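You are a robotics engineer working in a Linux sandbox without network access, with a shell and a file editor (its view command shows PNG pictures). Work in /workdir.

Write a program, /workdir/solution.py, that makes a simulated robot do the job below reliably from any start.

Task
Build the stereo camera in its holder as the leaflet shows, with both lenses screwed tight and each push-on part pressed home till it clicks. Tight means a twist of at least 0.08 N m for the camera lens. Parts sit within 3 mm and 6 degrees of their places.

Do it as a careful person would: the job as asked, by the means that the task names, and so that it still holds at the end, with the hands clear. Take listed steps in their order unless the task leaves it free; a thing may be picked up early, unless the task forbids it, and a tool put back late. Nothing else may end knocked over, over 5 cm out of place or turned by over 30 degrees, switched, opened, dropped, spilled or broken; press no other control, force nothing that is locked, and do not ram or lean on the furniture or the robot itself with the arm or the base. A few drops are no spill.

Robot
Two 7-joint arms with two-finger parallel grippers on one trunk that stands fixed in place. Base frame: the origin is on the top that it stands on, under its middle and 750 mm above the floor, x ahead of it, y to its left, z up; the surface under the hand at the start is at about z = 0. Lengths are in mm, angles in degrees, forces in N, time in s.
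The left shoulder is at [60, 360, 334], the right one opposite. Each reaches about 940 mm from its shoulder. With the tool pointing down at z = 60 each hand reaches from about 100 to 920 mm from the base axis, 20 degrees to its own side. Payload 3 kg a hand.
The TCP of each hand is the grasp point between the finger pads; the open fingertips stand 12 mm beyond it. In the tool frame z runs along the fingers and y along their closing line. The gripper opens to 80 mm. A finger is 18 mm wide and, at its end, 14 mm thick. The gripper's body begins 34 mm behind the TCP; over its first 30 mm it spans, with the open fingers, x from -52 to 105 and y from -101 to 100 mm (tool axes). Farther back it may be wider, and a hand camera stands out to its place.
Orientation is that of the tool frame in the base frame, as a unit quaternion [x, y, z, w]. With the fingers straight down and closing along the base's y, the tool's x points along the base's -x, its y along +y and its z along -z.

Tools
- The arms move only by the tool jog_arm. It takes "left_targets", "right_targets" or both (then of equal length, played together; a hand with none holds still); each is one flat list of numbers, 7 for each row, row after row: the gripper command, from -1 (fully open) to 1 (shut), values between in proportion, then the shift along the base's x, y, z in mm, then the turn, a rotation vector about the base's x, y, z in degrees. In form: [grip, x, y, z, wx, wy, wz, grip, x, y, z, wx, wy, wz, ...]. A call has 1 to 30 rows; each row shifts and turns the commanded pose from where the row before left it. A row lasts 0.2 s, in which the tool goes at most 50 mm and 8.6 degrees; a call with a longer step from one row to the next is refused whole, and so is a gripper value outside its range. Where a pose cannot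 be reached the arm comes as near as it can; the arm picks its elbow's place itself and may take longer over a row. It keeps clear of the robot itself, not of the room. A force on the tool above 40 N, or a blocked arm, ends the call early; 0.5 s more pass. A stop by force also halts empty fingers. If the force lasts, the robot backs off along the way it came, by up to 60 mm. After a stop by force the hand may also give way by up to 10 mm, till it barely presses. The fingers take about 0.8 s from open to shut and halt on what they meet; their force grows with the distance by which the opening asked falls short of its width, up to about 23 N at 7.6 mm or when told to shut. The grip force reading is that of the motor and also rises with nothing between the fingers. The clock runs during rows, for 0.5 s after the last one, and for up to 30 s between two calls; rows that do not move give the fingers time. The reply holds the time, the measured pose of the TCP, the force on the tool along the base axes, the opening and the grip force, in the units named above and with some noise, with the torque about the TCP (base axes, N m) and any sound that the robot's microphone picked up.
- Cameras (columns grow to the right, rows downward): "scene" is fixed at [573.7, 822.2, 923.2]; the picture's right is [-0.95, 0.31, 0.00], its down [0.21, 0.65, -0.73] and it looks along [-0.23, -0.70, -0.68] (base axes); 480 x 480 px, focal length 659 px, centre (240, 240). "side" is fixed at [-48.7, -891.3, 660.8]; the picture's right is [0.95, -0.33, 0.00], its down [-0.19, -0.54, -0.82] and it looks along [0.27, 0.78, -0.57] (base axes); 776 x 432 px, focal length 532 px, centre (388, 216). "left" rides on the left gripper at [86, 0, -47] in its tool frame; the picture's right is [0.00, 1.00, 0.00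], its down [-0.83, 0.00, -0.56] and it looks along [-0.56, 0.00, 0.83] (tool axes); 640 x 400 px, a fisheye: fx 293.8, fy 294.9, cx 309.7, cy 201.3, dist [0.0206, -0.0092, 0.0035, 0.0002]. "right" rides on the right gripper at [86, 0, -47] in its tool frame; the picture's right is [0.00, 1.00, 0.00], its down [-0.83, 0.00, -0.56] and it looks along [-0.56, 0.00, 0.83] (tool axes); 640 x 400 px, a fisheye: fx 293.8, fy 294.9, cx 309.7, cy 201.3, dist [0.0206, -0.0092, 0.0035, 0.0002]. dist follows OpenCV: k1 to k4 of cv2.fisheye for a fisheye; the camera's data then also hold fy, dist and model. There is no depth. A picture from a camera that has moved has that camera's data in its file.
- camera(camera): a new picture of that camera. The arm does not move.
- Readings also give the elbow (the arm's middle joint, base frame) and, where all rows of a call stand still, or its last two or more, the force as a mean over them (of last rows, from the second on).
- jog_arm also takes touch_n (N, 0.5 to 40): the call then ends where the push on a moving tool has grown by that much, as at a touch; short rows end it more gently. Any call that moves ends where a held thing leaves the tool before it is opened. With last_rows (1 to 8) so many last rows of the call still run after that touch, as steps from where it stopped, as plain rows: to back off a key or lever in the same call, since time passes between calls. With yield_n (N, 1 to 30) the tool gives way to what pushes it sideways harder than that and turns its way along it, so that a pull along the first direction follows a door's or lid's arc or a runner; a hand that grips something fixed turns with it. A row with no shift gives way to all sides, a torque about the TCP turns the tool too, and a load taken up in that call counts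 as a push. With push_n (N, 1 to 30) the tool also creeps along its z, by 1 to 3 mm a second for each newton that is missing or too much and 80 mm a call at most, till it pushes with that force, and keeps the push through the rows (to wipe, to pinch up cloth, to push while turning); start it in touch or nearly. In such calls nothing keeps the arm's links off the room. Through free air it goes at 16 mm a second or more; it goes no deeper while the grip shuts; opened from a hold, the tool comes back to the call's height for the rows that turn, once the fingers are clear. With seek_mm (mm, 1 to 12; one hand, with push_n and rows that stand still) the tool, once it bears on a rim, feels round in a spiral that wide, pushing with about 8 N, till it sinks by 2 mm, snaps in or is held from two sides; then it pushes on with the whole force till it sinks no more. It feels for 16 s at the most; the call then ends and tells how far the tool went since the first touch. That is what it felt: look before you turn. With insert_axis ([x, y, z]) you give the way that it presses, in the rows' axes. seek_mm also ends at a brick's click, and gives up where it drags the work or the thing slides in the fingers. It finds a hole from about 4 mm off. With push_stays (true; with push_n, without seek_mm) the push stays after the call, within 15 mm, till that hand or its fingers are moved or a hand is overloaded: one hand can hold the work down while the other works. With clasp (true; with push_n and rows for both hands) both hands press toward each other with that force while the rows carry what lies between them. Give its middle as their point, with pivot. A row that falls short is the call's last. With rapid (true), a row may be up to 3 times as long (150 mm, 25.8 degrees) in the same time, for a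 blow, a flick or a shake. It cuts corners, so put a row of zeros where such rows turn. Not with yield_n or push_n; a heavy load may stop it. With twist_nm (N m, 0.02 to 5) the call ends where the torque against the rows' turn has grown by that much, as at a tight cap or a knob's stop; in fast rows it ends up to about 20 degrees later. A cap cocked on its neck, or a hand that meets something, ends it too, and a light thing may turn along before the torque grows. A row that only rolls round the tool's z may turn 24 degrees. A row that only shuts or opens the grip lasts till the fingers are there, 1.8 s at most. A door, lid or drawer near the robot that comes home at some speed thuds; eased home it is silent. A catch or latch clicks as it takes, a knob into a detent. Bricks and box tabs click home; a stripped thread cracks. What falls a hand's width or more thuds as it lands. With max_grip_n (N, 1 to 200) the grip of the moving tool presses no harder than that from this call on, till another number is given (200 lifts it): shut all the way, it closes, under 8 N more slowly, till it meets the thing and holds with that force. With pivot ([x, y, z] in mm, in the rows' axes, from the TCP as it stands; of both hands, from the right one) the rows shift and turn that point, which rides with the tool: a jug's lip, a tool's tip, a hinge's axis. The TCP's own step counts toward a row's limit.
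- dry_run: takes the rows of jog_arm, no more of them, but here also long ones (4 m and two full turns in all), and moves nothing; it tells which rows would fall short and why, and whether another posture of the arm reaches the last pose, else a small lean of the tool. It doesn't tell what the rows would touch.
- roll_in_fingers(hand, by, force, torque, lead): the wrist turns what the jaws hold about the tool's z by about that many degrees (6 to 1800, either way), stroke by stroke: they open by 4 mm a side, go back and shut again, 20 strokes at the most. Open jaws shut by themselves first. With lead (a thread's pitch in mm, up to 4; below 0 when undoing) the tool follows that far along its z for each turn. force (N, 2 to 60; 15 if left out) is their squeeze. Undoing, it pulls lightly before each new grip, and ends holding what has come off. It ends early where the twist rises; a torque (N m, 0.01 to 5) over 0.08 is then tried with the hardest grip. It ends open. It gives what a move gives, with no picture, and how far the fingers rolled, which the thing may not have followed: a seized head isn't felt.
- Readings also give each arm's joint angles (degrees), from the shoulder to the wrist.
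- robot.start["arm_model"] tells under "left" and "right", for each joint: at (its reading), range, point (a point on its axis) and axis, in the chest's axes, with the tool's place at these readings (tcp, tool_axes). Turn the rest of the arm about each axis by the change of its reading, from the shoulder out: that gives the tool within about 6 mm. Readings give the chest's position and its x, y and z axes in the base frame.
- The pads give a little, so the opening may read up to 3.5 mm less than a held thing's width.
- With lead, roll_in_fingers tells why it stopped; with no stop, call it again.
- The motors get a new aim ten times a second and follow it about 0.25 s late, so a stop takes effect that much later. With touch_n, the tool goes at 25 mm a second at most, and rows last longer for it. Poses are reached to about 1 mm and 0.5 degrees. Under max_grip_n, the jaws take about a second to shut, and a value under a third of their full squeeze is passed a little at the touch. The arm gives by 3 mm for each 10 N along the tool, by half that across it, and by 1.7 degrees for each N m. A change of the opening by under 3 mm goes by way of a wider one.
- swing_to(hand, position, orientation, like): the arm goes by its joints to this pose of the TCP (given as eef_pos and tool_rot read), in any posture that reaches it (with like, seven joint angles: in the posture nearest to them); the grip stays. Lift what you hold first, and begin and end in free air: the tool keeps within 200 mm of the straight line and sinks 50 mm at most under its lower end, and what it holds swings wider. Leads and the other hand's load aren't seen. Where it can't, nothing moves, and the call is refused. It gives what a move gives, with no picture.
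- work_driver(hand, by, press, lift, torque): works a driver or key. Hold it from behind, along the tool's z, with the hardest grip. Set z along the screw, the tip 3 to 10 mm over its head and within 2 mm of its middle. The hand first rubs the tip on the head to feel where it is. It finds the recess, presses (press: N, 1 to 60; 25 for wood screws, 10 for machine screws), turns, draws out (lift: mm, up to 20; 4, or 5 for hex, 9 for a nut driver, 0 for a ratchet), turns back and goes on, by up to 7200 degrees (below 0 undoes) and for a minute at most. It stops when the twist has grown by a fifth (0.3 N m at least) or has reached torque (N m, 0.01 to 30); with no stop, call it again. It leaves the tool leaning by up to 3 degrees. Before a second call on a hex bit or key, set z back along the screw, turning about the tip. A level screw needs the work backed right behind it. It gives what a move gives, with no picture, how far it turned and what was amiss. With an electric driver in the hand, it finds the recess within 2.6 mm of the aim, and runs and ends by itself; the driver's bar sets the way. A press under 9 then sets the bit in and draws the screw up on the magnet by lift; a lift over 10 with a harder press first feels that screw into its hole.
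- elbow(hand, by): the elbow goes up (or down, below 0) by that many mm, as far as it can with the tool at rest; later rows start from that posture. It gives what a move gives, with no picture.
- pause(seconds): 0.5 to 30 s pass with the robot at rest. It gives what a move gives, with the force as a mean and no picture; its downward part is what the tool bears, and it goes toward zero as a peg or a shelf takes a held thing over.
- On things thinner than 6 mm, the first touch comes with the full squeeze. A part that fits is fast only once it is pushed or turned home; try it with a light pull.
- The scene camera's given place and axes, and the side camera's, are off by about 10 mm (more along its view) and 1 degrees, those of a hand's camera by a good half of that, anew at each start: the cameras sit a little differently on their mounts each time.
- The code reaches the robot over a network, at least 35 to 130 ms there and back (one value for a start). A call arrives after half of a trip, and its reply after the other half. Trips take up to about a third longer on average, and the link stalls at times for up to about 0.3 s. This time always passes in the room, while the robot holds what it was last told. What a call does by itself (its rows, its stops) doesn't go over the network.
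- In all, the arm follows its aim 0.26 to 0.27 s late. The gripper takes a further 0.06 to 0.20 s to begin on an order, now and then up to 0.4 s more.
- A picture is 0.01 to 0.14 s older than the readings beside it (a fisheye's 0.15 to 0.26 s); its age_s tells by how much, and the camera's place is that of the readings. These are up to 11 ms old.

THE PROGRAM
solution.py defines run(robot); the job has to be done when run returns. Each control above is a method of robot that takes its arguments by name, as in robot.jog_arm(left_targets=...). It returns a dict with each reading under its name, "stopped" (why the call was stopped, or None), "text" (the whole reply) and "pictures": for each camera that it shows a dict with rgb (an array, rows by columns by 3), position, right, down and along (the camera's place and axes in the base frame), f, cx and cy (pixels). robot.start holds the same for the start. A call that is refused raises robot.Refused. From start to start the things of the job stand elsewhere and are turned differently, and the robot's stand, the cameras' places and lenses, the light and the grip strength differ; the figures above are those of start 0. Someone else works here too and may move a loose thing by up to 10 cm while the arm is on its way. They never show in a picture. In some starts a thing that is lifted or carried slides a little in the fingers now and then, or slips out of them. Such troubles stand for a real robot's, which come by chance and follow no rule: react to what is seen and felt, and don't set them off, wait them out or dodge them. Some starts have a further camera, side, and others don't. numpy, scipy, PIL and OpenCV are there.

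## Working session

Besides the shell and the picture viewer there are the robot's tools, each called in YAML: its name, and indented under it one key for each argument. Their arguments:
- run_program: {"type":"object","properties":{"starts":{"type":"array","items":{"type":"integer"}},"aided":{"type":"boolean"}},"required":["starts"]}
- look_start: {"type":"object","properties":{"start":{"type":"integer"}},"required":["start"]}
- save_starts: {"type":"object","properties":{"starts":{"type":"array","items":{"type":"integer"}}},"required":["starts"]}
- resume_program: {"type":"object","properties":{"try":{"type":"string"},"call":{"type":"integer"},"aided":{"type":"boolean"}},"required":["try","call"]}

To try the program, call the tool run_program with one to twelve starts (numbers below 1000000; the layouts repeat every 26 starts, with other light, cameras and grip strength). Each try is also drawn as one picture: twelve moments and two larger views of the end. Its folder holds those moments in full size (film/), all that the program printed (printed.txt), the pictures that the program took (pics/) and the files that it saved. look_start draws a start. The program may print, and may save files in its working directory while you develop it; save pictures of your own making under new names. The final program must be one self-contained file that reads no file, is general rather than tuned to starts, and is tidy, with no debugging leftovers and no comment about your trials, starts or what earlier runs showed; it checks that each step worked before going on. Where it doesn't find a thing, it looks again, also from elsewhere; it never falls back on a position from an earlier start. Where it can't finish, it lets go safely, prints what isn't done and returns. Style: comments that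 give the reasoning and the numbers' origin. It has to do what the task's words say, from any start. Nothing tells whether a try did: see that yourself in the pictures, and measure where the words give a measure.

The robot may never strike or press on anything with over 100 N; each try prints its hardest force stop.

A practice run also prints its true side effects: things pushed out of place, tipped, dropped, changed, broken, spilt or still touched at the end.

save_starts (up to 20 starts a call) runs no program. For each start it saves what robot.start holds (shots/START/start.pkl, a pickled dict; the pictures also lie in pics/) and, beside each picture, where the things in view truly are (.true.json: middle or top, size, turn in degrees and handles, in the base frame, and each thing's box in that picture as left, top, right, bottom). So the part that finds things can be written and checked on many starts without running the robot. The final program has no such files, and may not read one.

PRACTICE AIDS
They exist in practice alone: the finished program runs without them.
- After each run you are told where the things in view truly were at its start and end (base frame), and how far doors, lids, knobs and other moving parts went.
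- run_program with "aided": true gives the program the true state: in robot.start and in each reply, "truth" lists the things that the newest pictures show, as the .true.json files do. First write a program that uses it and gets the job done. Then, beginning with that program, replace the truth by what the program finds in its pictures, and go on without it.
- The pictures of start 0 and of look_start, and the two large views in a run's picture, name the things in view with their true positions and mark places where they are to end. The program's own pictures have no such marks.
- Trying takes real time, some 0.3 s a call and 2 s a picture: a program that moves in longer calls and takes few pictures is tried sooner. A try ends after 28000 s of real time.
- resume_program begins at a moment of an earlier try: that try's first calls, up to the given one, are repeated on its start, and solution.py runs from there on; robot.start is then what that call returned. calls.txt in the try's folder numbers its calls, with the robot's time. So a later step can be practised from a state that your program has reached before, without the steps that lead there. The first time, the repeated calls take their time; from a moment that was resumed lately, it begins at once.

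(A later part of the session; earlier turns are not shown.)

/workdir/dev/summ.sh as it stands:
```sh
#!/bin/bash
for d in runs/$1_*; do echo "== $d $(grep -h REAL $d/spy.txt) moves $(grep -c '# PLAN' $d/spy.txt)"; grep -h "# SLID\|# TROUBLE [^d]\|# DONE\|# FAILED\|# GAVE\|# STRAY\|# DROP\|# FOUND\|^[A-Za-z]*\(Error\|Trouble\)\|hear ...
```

```bash
cd /workdir; cat src/80_job.py; cat dev/spy.py
```

```text
# ---------------------------------------------------------------------------------------------
# Handling the parts
# ---------------------------------------------------------------------------------------------

SEEN = 0.4                  # the share of its edges that a part shows at least, if it is where it is sought
PRESSES = (6, 10, 14, 20)   # N; catches take at about 6 N, and parts begin to slide in the fingers at 23 N
PITCH, THREAD = 1.0, 1080.0 # the lens goes in by 1 mm a turn, for three turns
TWIST = 0.14                # N m; well over the 0.08 asked for, well under what a fine thread bears
# Where a marker's stem is tried, in mm from the aim; its hole takes it from about 1 mm off.
PROBES = [(radius * math.cos(angle), radius * math.sin(angle)) for radius, count in ((0, 1), (1.2, 6), (2.4, 10))
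          for angle in np.arange(count) * 2 * math.pi / count]
MOST_MOVES = 150            # the job has 20 moves, and up to twice as many with detours
MOST_TROUBLES, MOST_REPEATS = 8, 3      # since the last part was fitted: of any kind, and of the same


def fit_in_hand(shot, kind, guess, freedom=2.0):
    """A held part's pose in the tool frame, and the share of its edges that fit. It can slide in the pads' plane."""
    def slid(u):
        return pose(u[0], u[1], u[2], ry=u[3]) @ guess

    found, share, _ = fit([Sighting(shot, kind.shape)], lambda u: [inverse(shot.mount) @ slid(u)],
                          [freedom, 0.3, freedom, 1.5 * freedom])
    return slid(found), share


def probe(hand, goal, entry):
    """Sets a stem down at one spot after another till it sinks. Dragged over the rim, it would tilt in the fingers."""
    for x, y in PROBES:
        hand.follow([shifted(hand.tool, z=goal[2, 3] + entry + 3 - hand.tool[2, 3])], 10)
        hand.home_in(shifted(goal, x, y, entry + 3), 0.5)
        hand.feel_toward(shifted(hand.tool, z=-8), 5, 2.0)
        if hand.tool[2, 3] - goal[2, 3] < entry - 3:
            say('PROBE in at', x, y)  #DBG
            return
    raise Trouble("a tracking marker doesn't find its hole")


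def lower(hand, goal, kind, entry):
    """Lowers the held part till the tool is at `goal`; `entry` above that it meets its pins, peg or hole.
    Returns how far above the goal it stays."""
    def gap():
        return hand.tool[2, 3] - goal[2, 3]

    hand.home_in(shifted(goal, z=entry + 12), 1.0, 0.3 if kind is COVER else 0.7)
    # Each stage of the descent makes good the sideways error that the one before has left.
    for height in (entry + 7, entry + 3):
        hand.feel_toward(shifted(goal, z=height), 5)
    if kind is MARKER and entry:
        probe(hand, goal, entry)
    stalls = 0
    while gap() > 2 and stalls < 4 and not hand.latched:
        before = gap()
        guided = math.hypot(*hand.force[:2]) > 2.5 or stalls or kind is MARKER      # then the hole knows best
        aim = shifted(hand.tool, z=-before) if guided else goal
        if hand.feel_toward(shifted(aim, z=max(before - 14, -2)), 5, 3.0) and before - gap() < 1:
            stalls += 1
            if stalls == 2 and gap() > 2 and entry and kind is not MARKER and not hand.latched:
                hand.seek(4)
                hand.jog([[hand.command, 0, 0, 0, *turn_between(hand.tool, goal)]])      # that may have tilted the tool
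    say('sunk gap %.2f' % gap(), 'off', (hand.tool - goal)[:2, 3], 'stalls', stalls)  #DBG
    return gap()


def press_home(hand, forces=PRESSES):
    """Presses harder and harder till the catch is heard, and no more: further pressing can spring it."""
    for force in forces:
        if not hand.latched:
            hand.feel_toward(shifted(hand.tool, z=-8), force, 1.5)
    return hand.latched


class Builder:
    def __init__(self, robot):
        self.bench, self.refused = Bench(robot), robot.Refused
        self.planner, self.search = Planner(self.bench), Search(self.bench)
        self.troubles = []      # since the last part was fitted
        self.pick = None        # the stance from which the last part was taken
        self.stance = None      # the stance that a hand is in, or on its way to

    def locate(self, shot, thing):
        """Where the picture shows a part that should be near its place, and the share of its edges that fit."""
        for turn in (0,) if thing.kind.round else (0, 20, -20):     # it may have turned as it was set down
            place, share = settle([shot], thing.kind, thing.place @ pose(rz=turn), 8, self.bench.screens(thing))
            say('locate', thing.kind.name, place[:2, 3], 'moved', place[:2, 3] - thing.place[:2, 3], 'yaw %.1f share %.2f' % (yaw_of(place), share))  #DBG
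            if not turn or share > best[1]:
                best = place, share
            if share > 0.7:
                break
        return best

    def pick_up(self, thing, stance):
        """Shuts the fingers on a part. Returns False if it isn't quite where the stance was chosen for."""
        hand, kind, place = stance.hand, thing.kind, stance.place
        self.pick = self.stance = stance
        hand.aim_opening(stance.opening)
        self.bench.travel(hand, shifted(stance.tool, z=HOVER), then=stance.leeway)
        if not thing.astray and not thing.seated:
            thing.place, share = self.locate(hand.look(), thing)
            off = apart(thing.place, place)
            if share < (SEEN if off < 4 else 0.6):
                thing.place = place
                thing.astray = not thing.as_supplied
                raise Trouble(f"the {kind.name} is no longer where it was")
            if off > 4 or abs(wrap(yaw_of(thing.place) - yaw_of(place))) > 6:
                return False
            # This look and the earlier ones are about equally good, and err in different ways.
            thing.place = place = shifted(thing.place, *(place - thing.place)[:3, 3] * 0.5 * (off < 3))
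        goal = place @ stance.grasp.tool
        if hand.feel_toward(shifted(goal, z=25), 6, 5) or hand.feel_toward(shifted(goal, z=0.5), 6, 5):
            raise Trouble(f"the fingers met something on their way down to the {kind.name}")
        hand.home_in(goal, 1.0)
        hand.set_opening(0)
        # The pads give by up to 3.5 mm, and a part taken askew may turn square.
        if not (min(kind.size) - 6 if stance.grasp.askew else stance.grasp.width - 4.5) < hand.opening < stance.grasp.width + 2:
            hand.set_opening(stance.opening)
            raise Trouble(f"the fingers didn't close on the {kind.name}")
        # Across the fingers it is they that set the part, more exactly than a picture tells.
        planned = inverse(stance.grasp.tool)
        thing.held = shifted(planned, *(inverse(hand.tool) @ place - planned)[:3, 3] * (1, 0, 1))
        thing.looked, share = fit_in_hand(hand.look(), kind, thing.held, 3.0 if thing.astray else 2.0)
        say('bias', (thing.looked @ inverse(thing.held))[:3, 3], turn_between(thing.held, thing.looked), 'share %.2f' % share)  #DBG
        if thing.astray and share > 0.6:        # it may have shifted as the pads squared it
            thing.held = thing.looked
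        thing.width, hand.latched = hand.opening, False
        return True

    def check_load(self, hand, thing, shot):
        """Sees how the part sits in the fingers now: it may have slid."""
        if hand.opening < thing.width - 5:
            raise Trouble(f"the {thing.kind.name} is no longer between the fingers")
        down = -hand.tool[2, :3]
        slides = np.array([pose(*(sunk * down + aside * np.cross(down, (0, 1, 0))), ry=pitch)
                           for sunk in range(25) for aside in range(-4, 5) for pitch in (-8, 0, 8)])
        scores = Sighting(shot, thing.kind.shape).search(inverse(shot.mount) @ thing.looked,
                                                         inverse(thing.looked) @ slides @ thing.looked, 1.0)
        looked, share = fit_in_hand(shot, thing.kind, slides[scores.argmax()] @ thing.looked)
        sunk, unmoved = (looked - thing.looked)[:3, 3] @ down, fit_in_hand(shot, thing.kind, thing.looked, 0.05)[1]
        say('load', (looked - thing.looked)[:3, 3], turn_between(thing.looked, looked), 'sunk %.1f share %.2f unmoved %.2f' % (sunk, share, unmoved))  #DBG
        # Another background alone shifts a small part's fit by up to 2 mm; a slide is larger, and goes downward.
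        if share > unmoved + 0.25 and (sunk > 2.4 or thing.kind is COVER):
            say('SLID', sunk)  #DBG
            thing.held, thing.looked = looked @ inverse(thing.looked) @ thing.held, looked

    def refit(self, shot, thing):
        """How the camera's body, which has some play in its holder, is shifted from where it was thought to be."""
        body = next((t for t in self.bench.things if t.kind is COVER and t.seated), self.bench.holder)
        sighting = Sighting(shot, body.kind.shape, self.bench.screens(body) + [(thing.kind.shape, shot.tool @ thing.held)])
        found, share, errors = fit([sighting], lambda u: [inverse(shot.camera) @ body.place @ pose(u[0], u[1], u[2], rz=u[3])],
                                   [0.7, 0.7, 0.3, 0.2], (3.0, 2.0, 1.5))
        say('refit', body.kind.name, found, 'share %.2f' % share, errors)  #DBG
        return body.place @ pose(found[0], found[1], rz=found[3]) @ inverse(body.place) if share > SEEN else np.eye(4)

    def aim(self, thing, put):
        """The tool's pose for a stance, made good for how the part sits in the fingers."""
        return put.tool @ inverse(thing.held @ self.pick.grasp.tool)

    def let_go(self, thing, opening):
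        hand = self.pick.hand
        thing.held, hand.latched = None, False      # from now on a pop is news
        hand.set_opening(opening)
        hand.follow([shifted(hand.tool, z=HOVER)], 25)

    def fit_in(self, thing, put):
        hand, kind, step = put.hand, thing.kind, STEP_OF[thing.kind]
        self.bench.travel(hand, shifted(self.aim(thing, put), z=step.entry + HEADROOM), thing, put.leeway)
        shot = hand.look()
        self.check_load(hand, thing, shot)
        shift = self.refit(shot, thing)
        goal = shift @ self.aim(thing, put)
        if lower(hand, goal, kind, step.entry) > 1.5 and kind is not LENS and not step.clicks:
            hand.feel_toward(shifted(hand.tool, z=-8), PRESSES[2], 1.5)
        if step.clicks and not press_home(hand):
            raise Trouble(f"the {kind.name} doesn't click")
        gap = hand.tool[2, 3] - goal[2, 3]
        say('clicks', int(hand.latched))  #DBG
        if gap > 3 and not hand.latched:
            raise Trouble(f"the {kind.name} stays {gap:.0f} mm above its seat")
        thing.place, thing.seated, thing.astray, thing.fast = shift @ put.place, True, False, hand.latched and step.clicks
        self.let_go(thing, put.opening)
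        shot = hand.look()
        found, share, errors = fit([Sighting(shot, kind.shape, self.bench.screens(thing))],
                                   lambda u: [inverse(shot.camera) @ thing.place @ pose(*u)], [0.4, 0.4, 3, 2, 2, 2])
        say('SEATED', kind.name, 'gap %.2f' % gap, found, 'share %.2f' % share, errors)  #DBG
        if share < 0.5 or abs(found[2]) > 3.5 or math.hypot(found[3], found[4]) > 5:
            self.bench.lose(thing)
            raise Trouble(f"the {kind.name} doesn't look seated")
        self.troubles = []

    def put_down(self, thing, put):
        goal = self.aim(thing, put)
        self.bench.travel(put.hand, shifted(goal, z=HEADROOM), thing, put.leeway)
        lower(put.hand, goal, thing.kind, 0)
        thing.place = put.place
        self.let_go(thing, put.opening)
        if thing.astray:
            self.bench.lose(thing)
            if not self.search.examine(thing, (put.place @ thing.kind.middle)[:3, 3]):
                raise Trouble(f"the {thing.kind.name} didn't stay where it was put")

    def carry_out(self, thing, plan):
        """Carries out the first leg of a plan."""
        say('PLAN', thing.kind.name, thing.place[:2, 3], ' > '.join(map(fmt, plan[1:])), plan[2].place[:2, 3])  #DBG
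        if self.pick_up(thing, plan[1]):
            self.stance = put = plan[2]
            if any(np.allclose(put.place[:, 3], seat[:, 3]) for seat in self.bench.seats(STEP_OF[thing.kind])):
                self.fit_in(thing, put)
                thing.seated = len(plan) == 3
            else:
                self.put_down(thing, put)

    def screw_tight(self, lens):
        stance, stroke = self.planner.screwing_stance(lens)
        hand, stops, self.stance = stance.hand, 0, stance
        say('SCREW', fmt(stance), stroke)  #DBG

        def roll(by):
            hand.aim_opening(stance.opening)
            hand.follow([stance.tool @ pose(rz=max(0, -by))])
            hand.home_in(stance.tool @ pose(rz=max(0, -by)), 0.8)
            hand.note(hand.robot.roll_in_fingers(hand=hand.name, by=by, force=15, torque=TWIST, lead=math.copysign(PITCH, by)))
            lens.turned += math.copysign(float(re.search(r"fingers rolled: -?([\d.]+)", hand.reply["text"])[1]), by)
            return "twist" in hand.reply["text"]

        hand.aim_opening(stance.opening)
        self.bench.travel(hand, shifted(stance.tool, z=HOVER))
        if hand.feel_toward(shifted(stance.tool, z=0.5), 6, 5):
            raise Trouble("the fingers met something on their way down to the camera lens")
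        most = lens.turned + 1.6 * THREAD
        while stops < 2 and lens.turned < most:     # the second stop shows that the first wasn't a jolt
            stops = stops + 1 if roll(stroke) else 0
        say('SCREWED', lens.turned, stops)  #DBG
        lens.fast, turned = stops == 2 and lens.turned > 0.8 * THREAD, lens.turned
        while stops == 2 and not lens.fast and lens.turned > -60 and not roll(-stroke):
            pass        # a thread that binds early has started crooked, and is undone
        hand.aim_opening(stance.opening)
        hand.follow([shifted(hand.tool, z=HOVER)], 25)
        if not lens.fast:
            lens.turned = max(0.0, lens.turned)
            self.bench.lose(lens)       # a close look will tell whether it sits in its mount at all
            raise Trouble(f"a camera lens isn't tight after {turned:.0f} degrees")
        lens.place = shifted(lens.place, z=-PITCH * THREAD / 360)

    def mend_catch(self):
        """A catch may have let go. Presses the parts that can be reached, newest first, till one snaps."""
        for step in STEPS[::-1]:
            for thing in [t for t in self.bench.things if t.kind is step.kind and t.seated and step.clicks]:
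                square = [grasp for grasp in grasps(thing.kind) if not grasp.askew]
                for pick in self.planner.best_holds(self.planner.picks(thing, square), 1):
                    self.pick_up(thing, pick)
                    snapped = press_home(pick.hand, PRESSES[:2])
                    self.let_go(thing, pick.opening)
                    if snapped:
                        return

    def next_move(self):
        """Does what is to be done next; tells whether there was anything."""
        bench, planner = self.bench, self.planner
        step = next((step for step in STEPS if bench.empty_seats(step)), None)
        slack = [t for t in bench.things if t.kind is LENS and t.seated and not t.fast]
        # A marker can't be stood up anywhere but in its hole, so it lies till its turn comes.
        strays = [t for t in bench.things if t.astray and (t.kind is not MARKER or step.kind is MARKER)]
        if any(hand.sprung for hand in bench.hands):
            for hand in bench.hands:
                hand.sprung = False
            self.mend_catch()
        elif strays:
            self.carry_out(*Rescue(planner, max(strays, key=lambda t: t.kind.shape.lowest(t.place))).next_move())
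        elif slack:
            self.screw_tight(slack[0])
        elif step:
            seats = bench.empty_seats(step)
            self.carry_out(*(step.kind is LENS and len(seats) == 2 and planner.room_ahead() or planner.next_move(step.kind, seats)))
        else:
            bench.park_both()
        return bool(strays or slack or step) or any(hand.sprung for hand in bench.hands)

    def put_back(self, thing):
        """Takes the held part back to where it came from, or else sets it down where it is."""
        hand, step = self.pick.hand, STEP_OF[thing.kind]
        goal = self.aim(thing, self.pick)
        try:
            if apart(goal, hand.tool) > 3:
                hand.follow([shifted(hand.tool, z=step.entry + HEADROOM)], 10)       # straight off its pins
                self.bench.retreat(hand, thing)
                self.bench.travel(hand, shifted(goal, z=HOVER), thing)
                lower(hand, goal, thing.kind, 0 if thing.astray or not thing.kind.stands_at else 10)
        except Trouble:
            thing.astray = True
        hand.feel_toward(shifted(hand.tool, z=-hand.tool[2, 3]), 4)
        if thing.astray:
            thing.place = hand.tool @ thing.held
        self.let_go(thing, self.pick.opening)

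    def free_hands(self):
        for thing in [t for t in self.bench.things if t.held is not None]:
            hand = self.pick.hand
            if hand.opening < thing.width - 5:
                thing.place, self.stance = hand.tool @ thing.held, None
                self.bench.lose(thing)
            else:
                self.put_back(thing)
        for hand in self.bench.hands:
            self.bench.retreat(hand)

    def build(self):
        """Works till all is done. After any trouble it frees the hands and looks the bench over again."""
        in_doubt = True
        for _ in range(MOST_MOVES):
            try:
                if in_doubt and self.troubles:
                    self.free_hands()
                    if self.stance:
                        self.stance.hand.mishaps.append(self.stance.tool)
                self.stance = None
                if in_doubt:
                    self.search.find_lost(self.bench.survey())
                in_doubt = False
                if not self.next_move():
                    return
            except (Trouble, self.refused) as trouble:
                print(f"Trouble: {trouble}.")
                say('TROUBLE', trouble)  #DBG
                self.troubles.append(str(trouble))
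                in_doubt = True
                if len(self.troubles) > MOST_TROUBLES or self.troubles.count(str(trouble)) > MOST_REPEATS:
                    break
        self.give_up()

    def give_up(self):
        try:
            self.free_hands()
        except (Trouble, self.refused) as trouble:
            print(f"The hands aren't both at rest: {trouble}.")
        for step in STEPS:
            done = sum(t.kind is step.kind and t.seated and (t.fast or t.kind is not LENS) for t in self.bench.things)
            if done < len(step.seats):
                print(f"Not done: {step.kind.name} ({done} of {len(step.seats)} fitted).")
        say('GAVE UP')  #DBG
import pickle, re, time, traceback
np.set_printoptions(suppress=True, precision=2, linewidth=200)
def short(t):
    return ' | '.join(l[:(75 if l.startswith("stopped in") else 260)] for l in t.split('\n') if l.strip() and not re.match(r'(left|right)_(eef|tool|contact|moment|grip|joint|elbow|mean)|chest|time|stops so far|(left|right) joints allow',l))
class Spy:
    """Logs every call of the program."""
    def __init__(s,robot):
        s.robot=robot; s.start=robot.start; s.Refused=robot.Refused; s.n=0; s.pics=[]; s.truth={}; s.log=open('spy.txt','w'); s.last=dict(robot.start); s.t0=time.time()
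    def say(s,*a): print(*a,file=s.log,flush=True)
    def __getattr__(s,name):
        f=getattr(s.robot,name)
        def call(**kw):
            s.n+=1
            try: r=f(**kw)
            except s.Refused as e:
                s.say(s.n,name,'REFUSED',e); raise
            h=kw.get('hand') or kw.get('camera') or ('left' if 'left_targets' in kw else 'right')
            rows=np.array(kw.get(h+'_targets',[0]*7)).reshape(-1,7); opt={k:v for k,v in kw.items() if 'targets' not in k}
            for t in r.get('truth') or []: s.truth[(t['name'],tuple(t['centre']))]=t
            if r.get('truth'): s.seen=r['truth']
            if name=='camera':
                s.say(s.n,'camera',h)
            elif name=='dry_run': s.say(s.n,'dry',h,len(rows),short(r['text'])[:200])
            else:
                s.last=r; m=np.eye(4); m[:3,:3]=Rotation.from_quat(r[h+'_tool_rot']).as_matrix()
                s.say(s.n,name[:3],h[0],len(rows),'g%.2f'%rows[-1,0],opt or '','t%.0f'%r['time'],np.array(r[h+'_eef_pos']),'yaw%.0f tip%.0f'%(yaw_of(m),math.degrees(math.atan2(m[2,0],-m[2,2]))),'F',np.array(r[h+'_contact_force']),'w',r[h+'_grip_width'],'q',np.round(r[h+'_joint angles']).astype(int),short(r['text']))
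            return r
        return call
```

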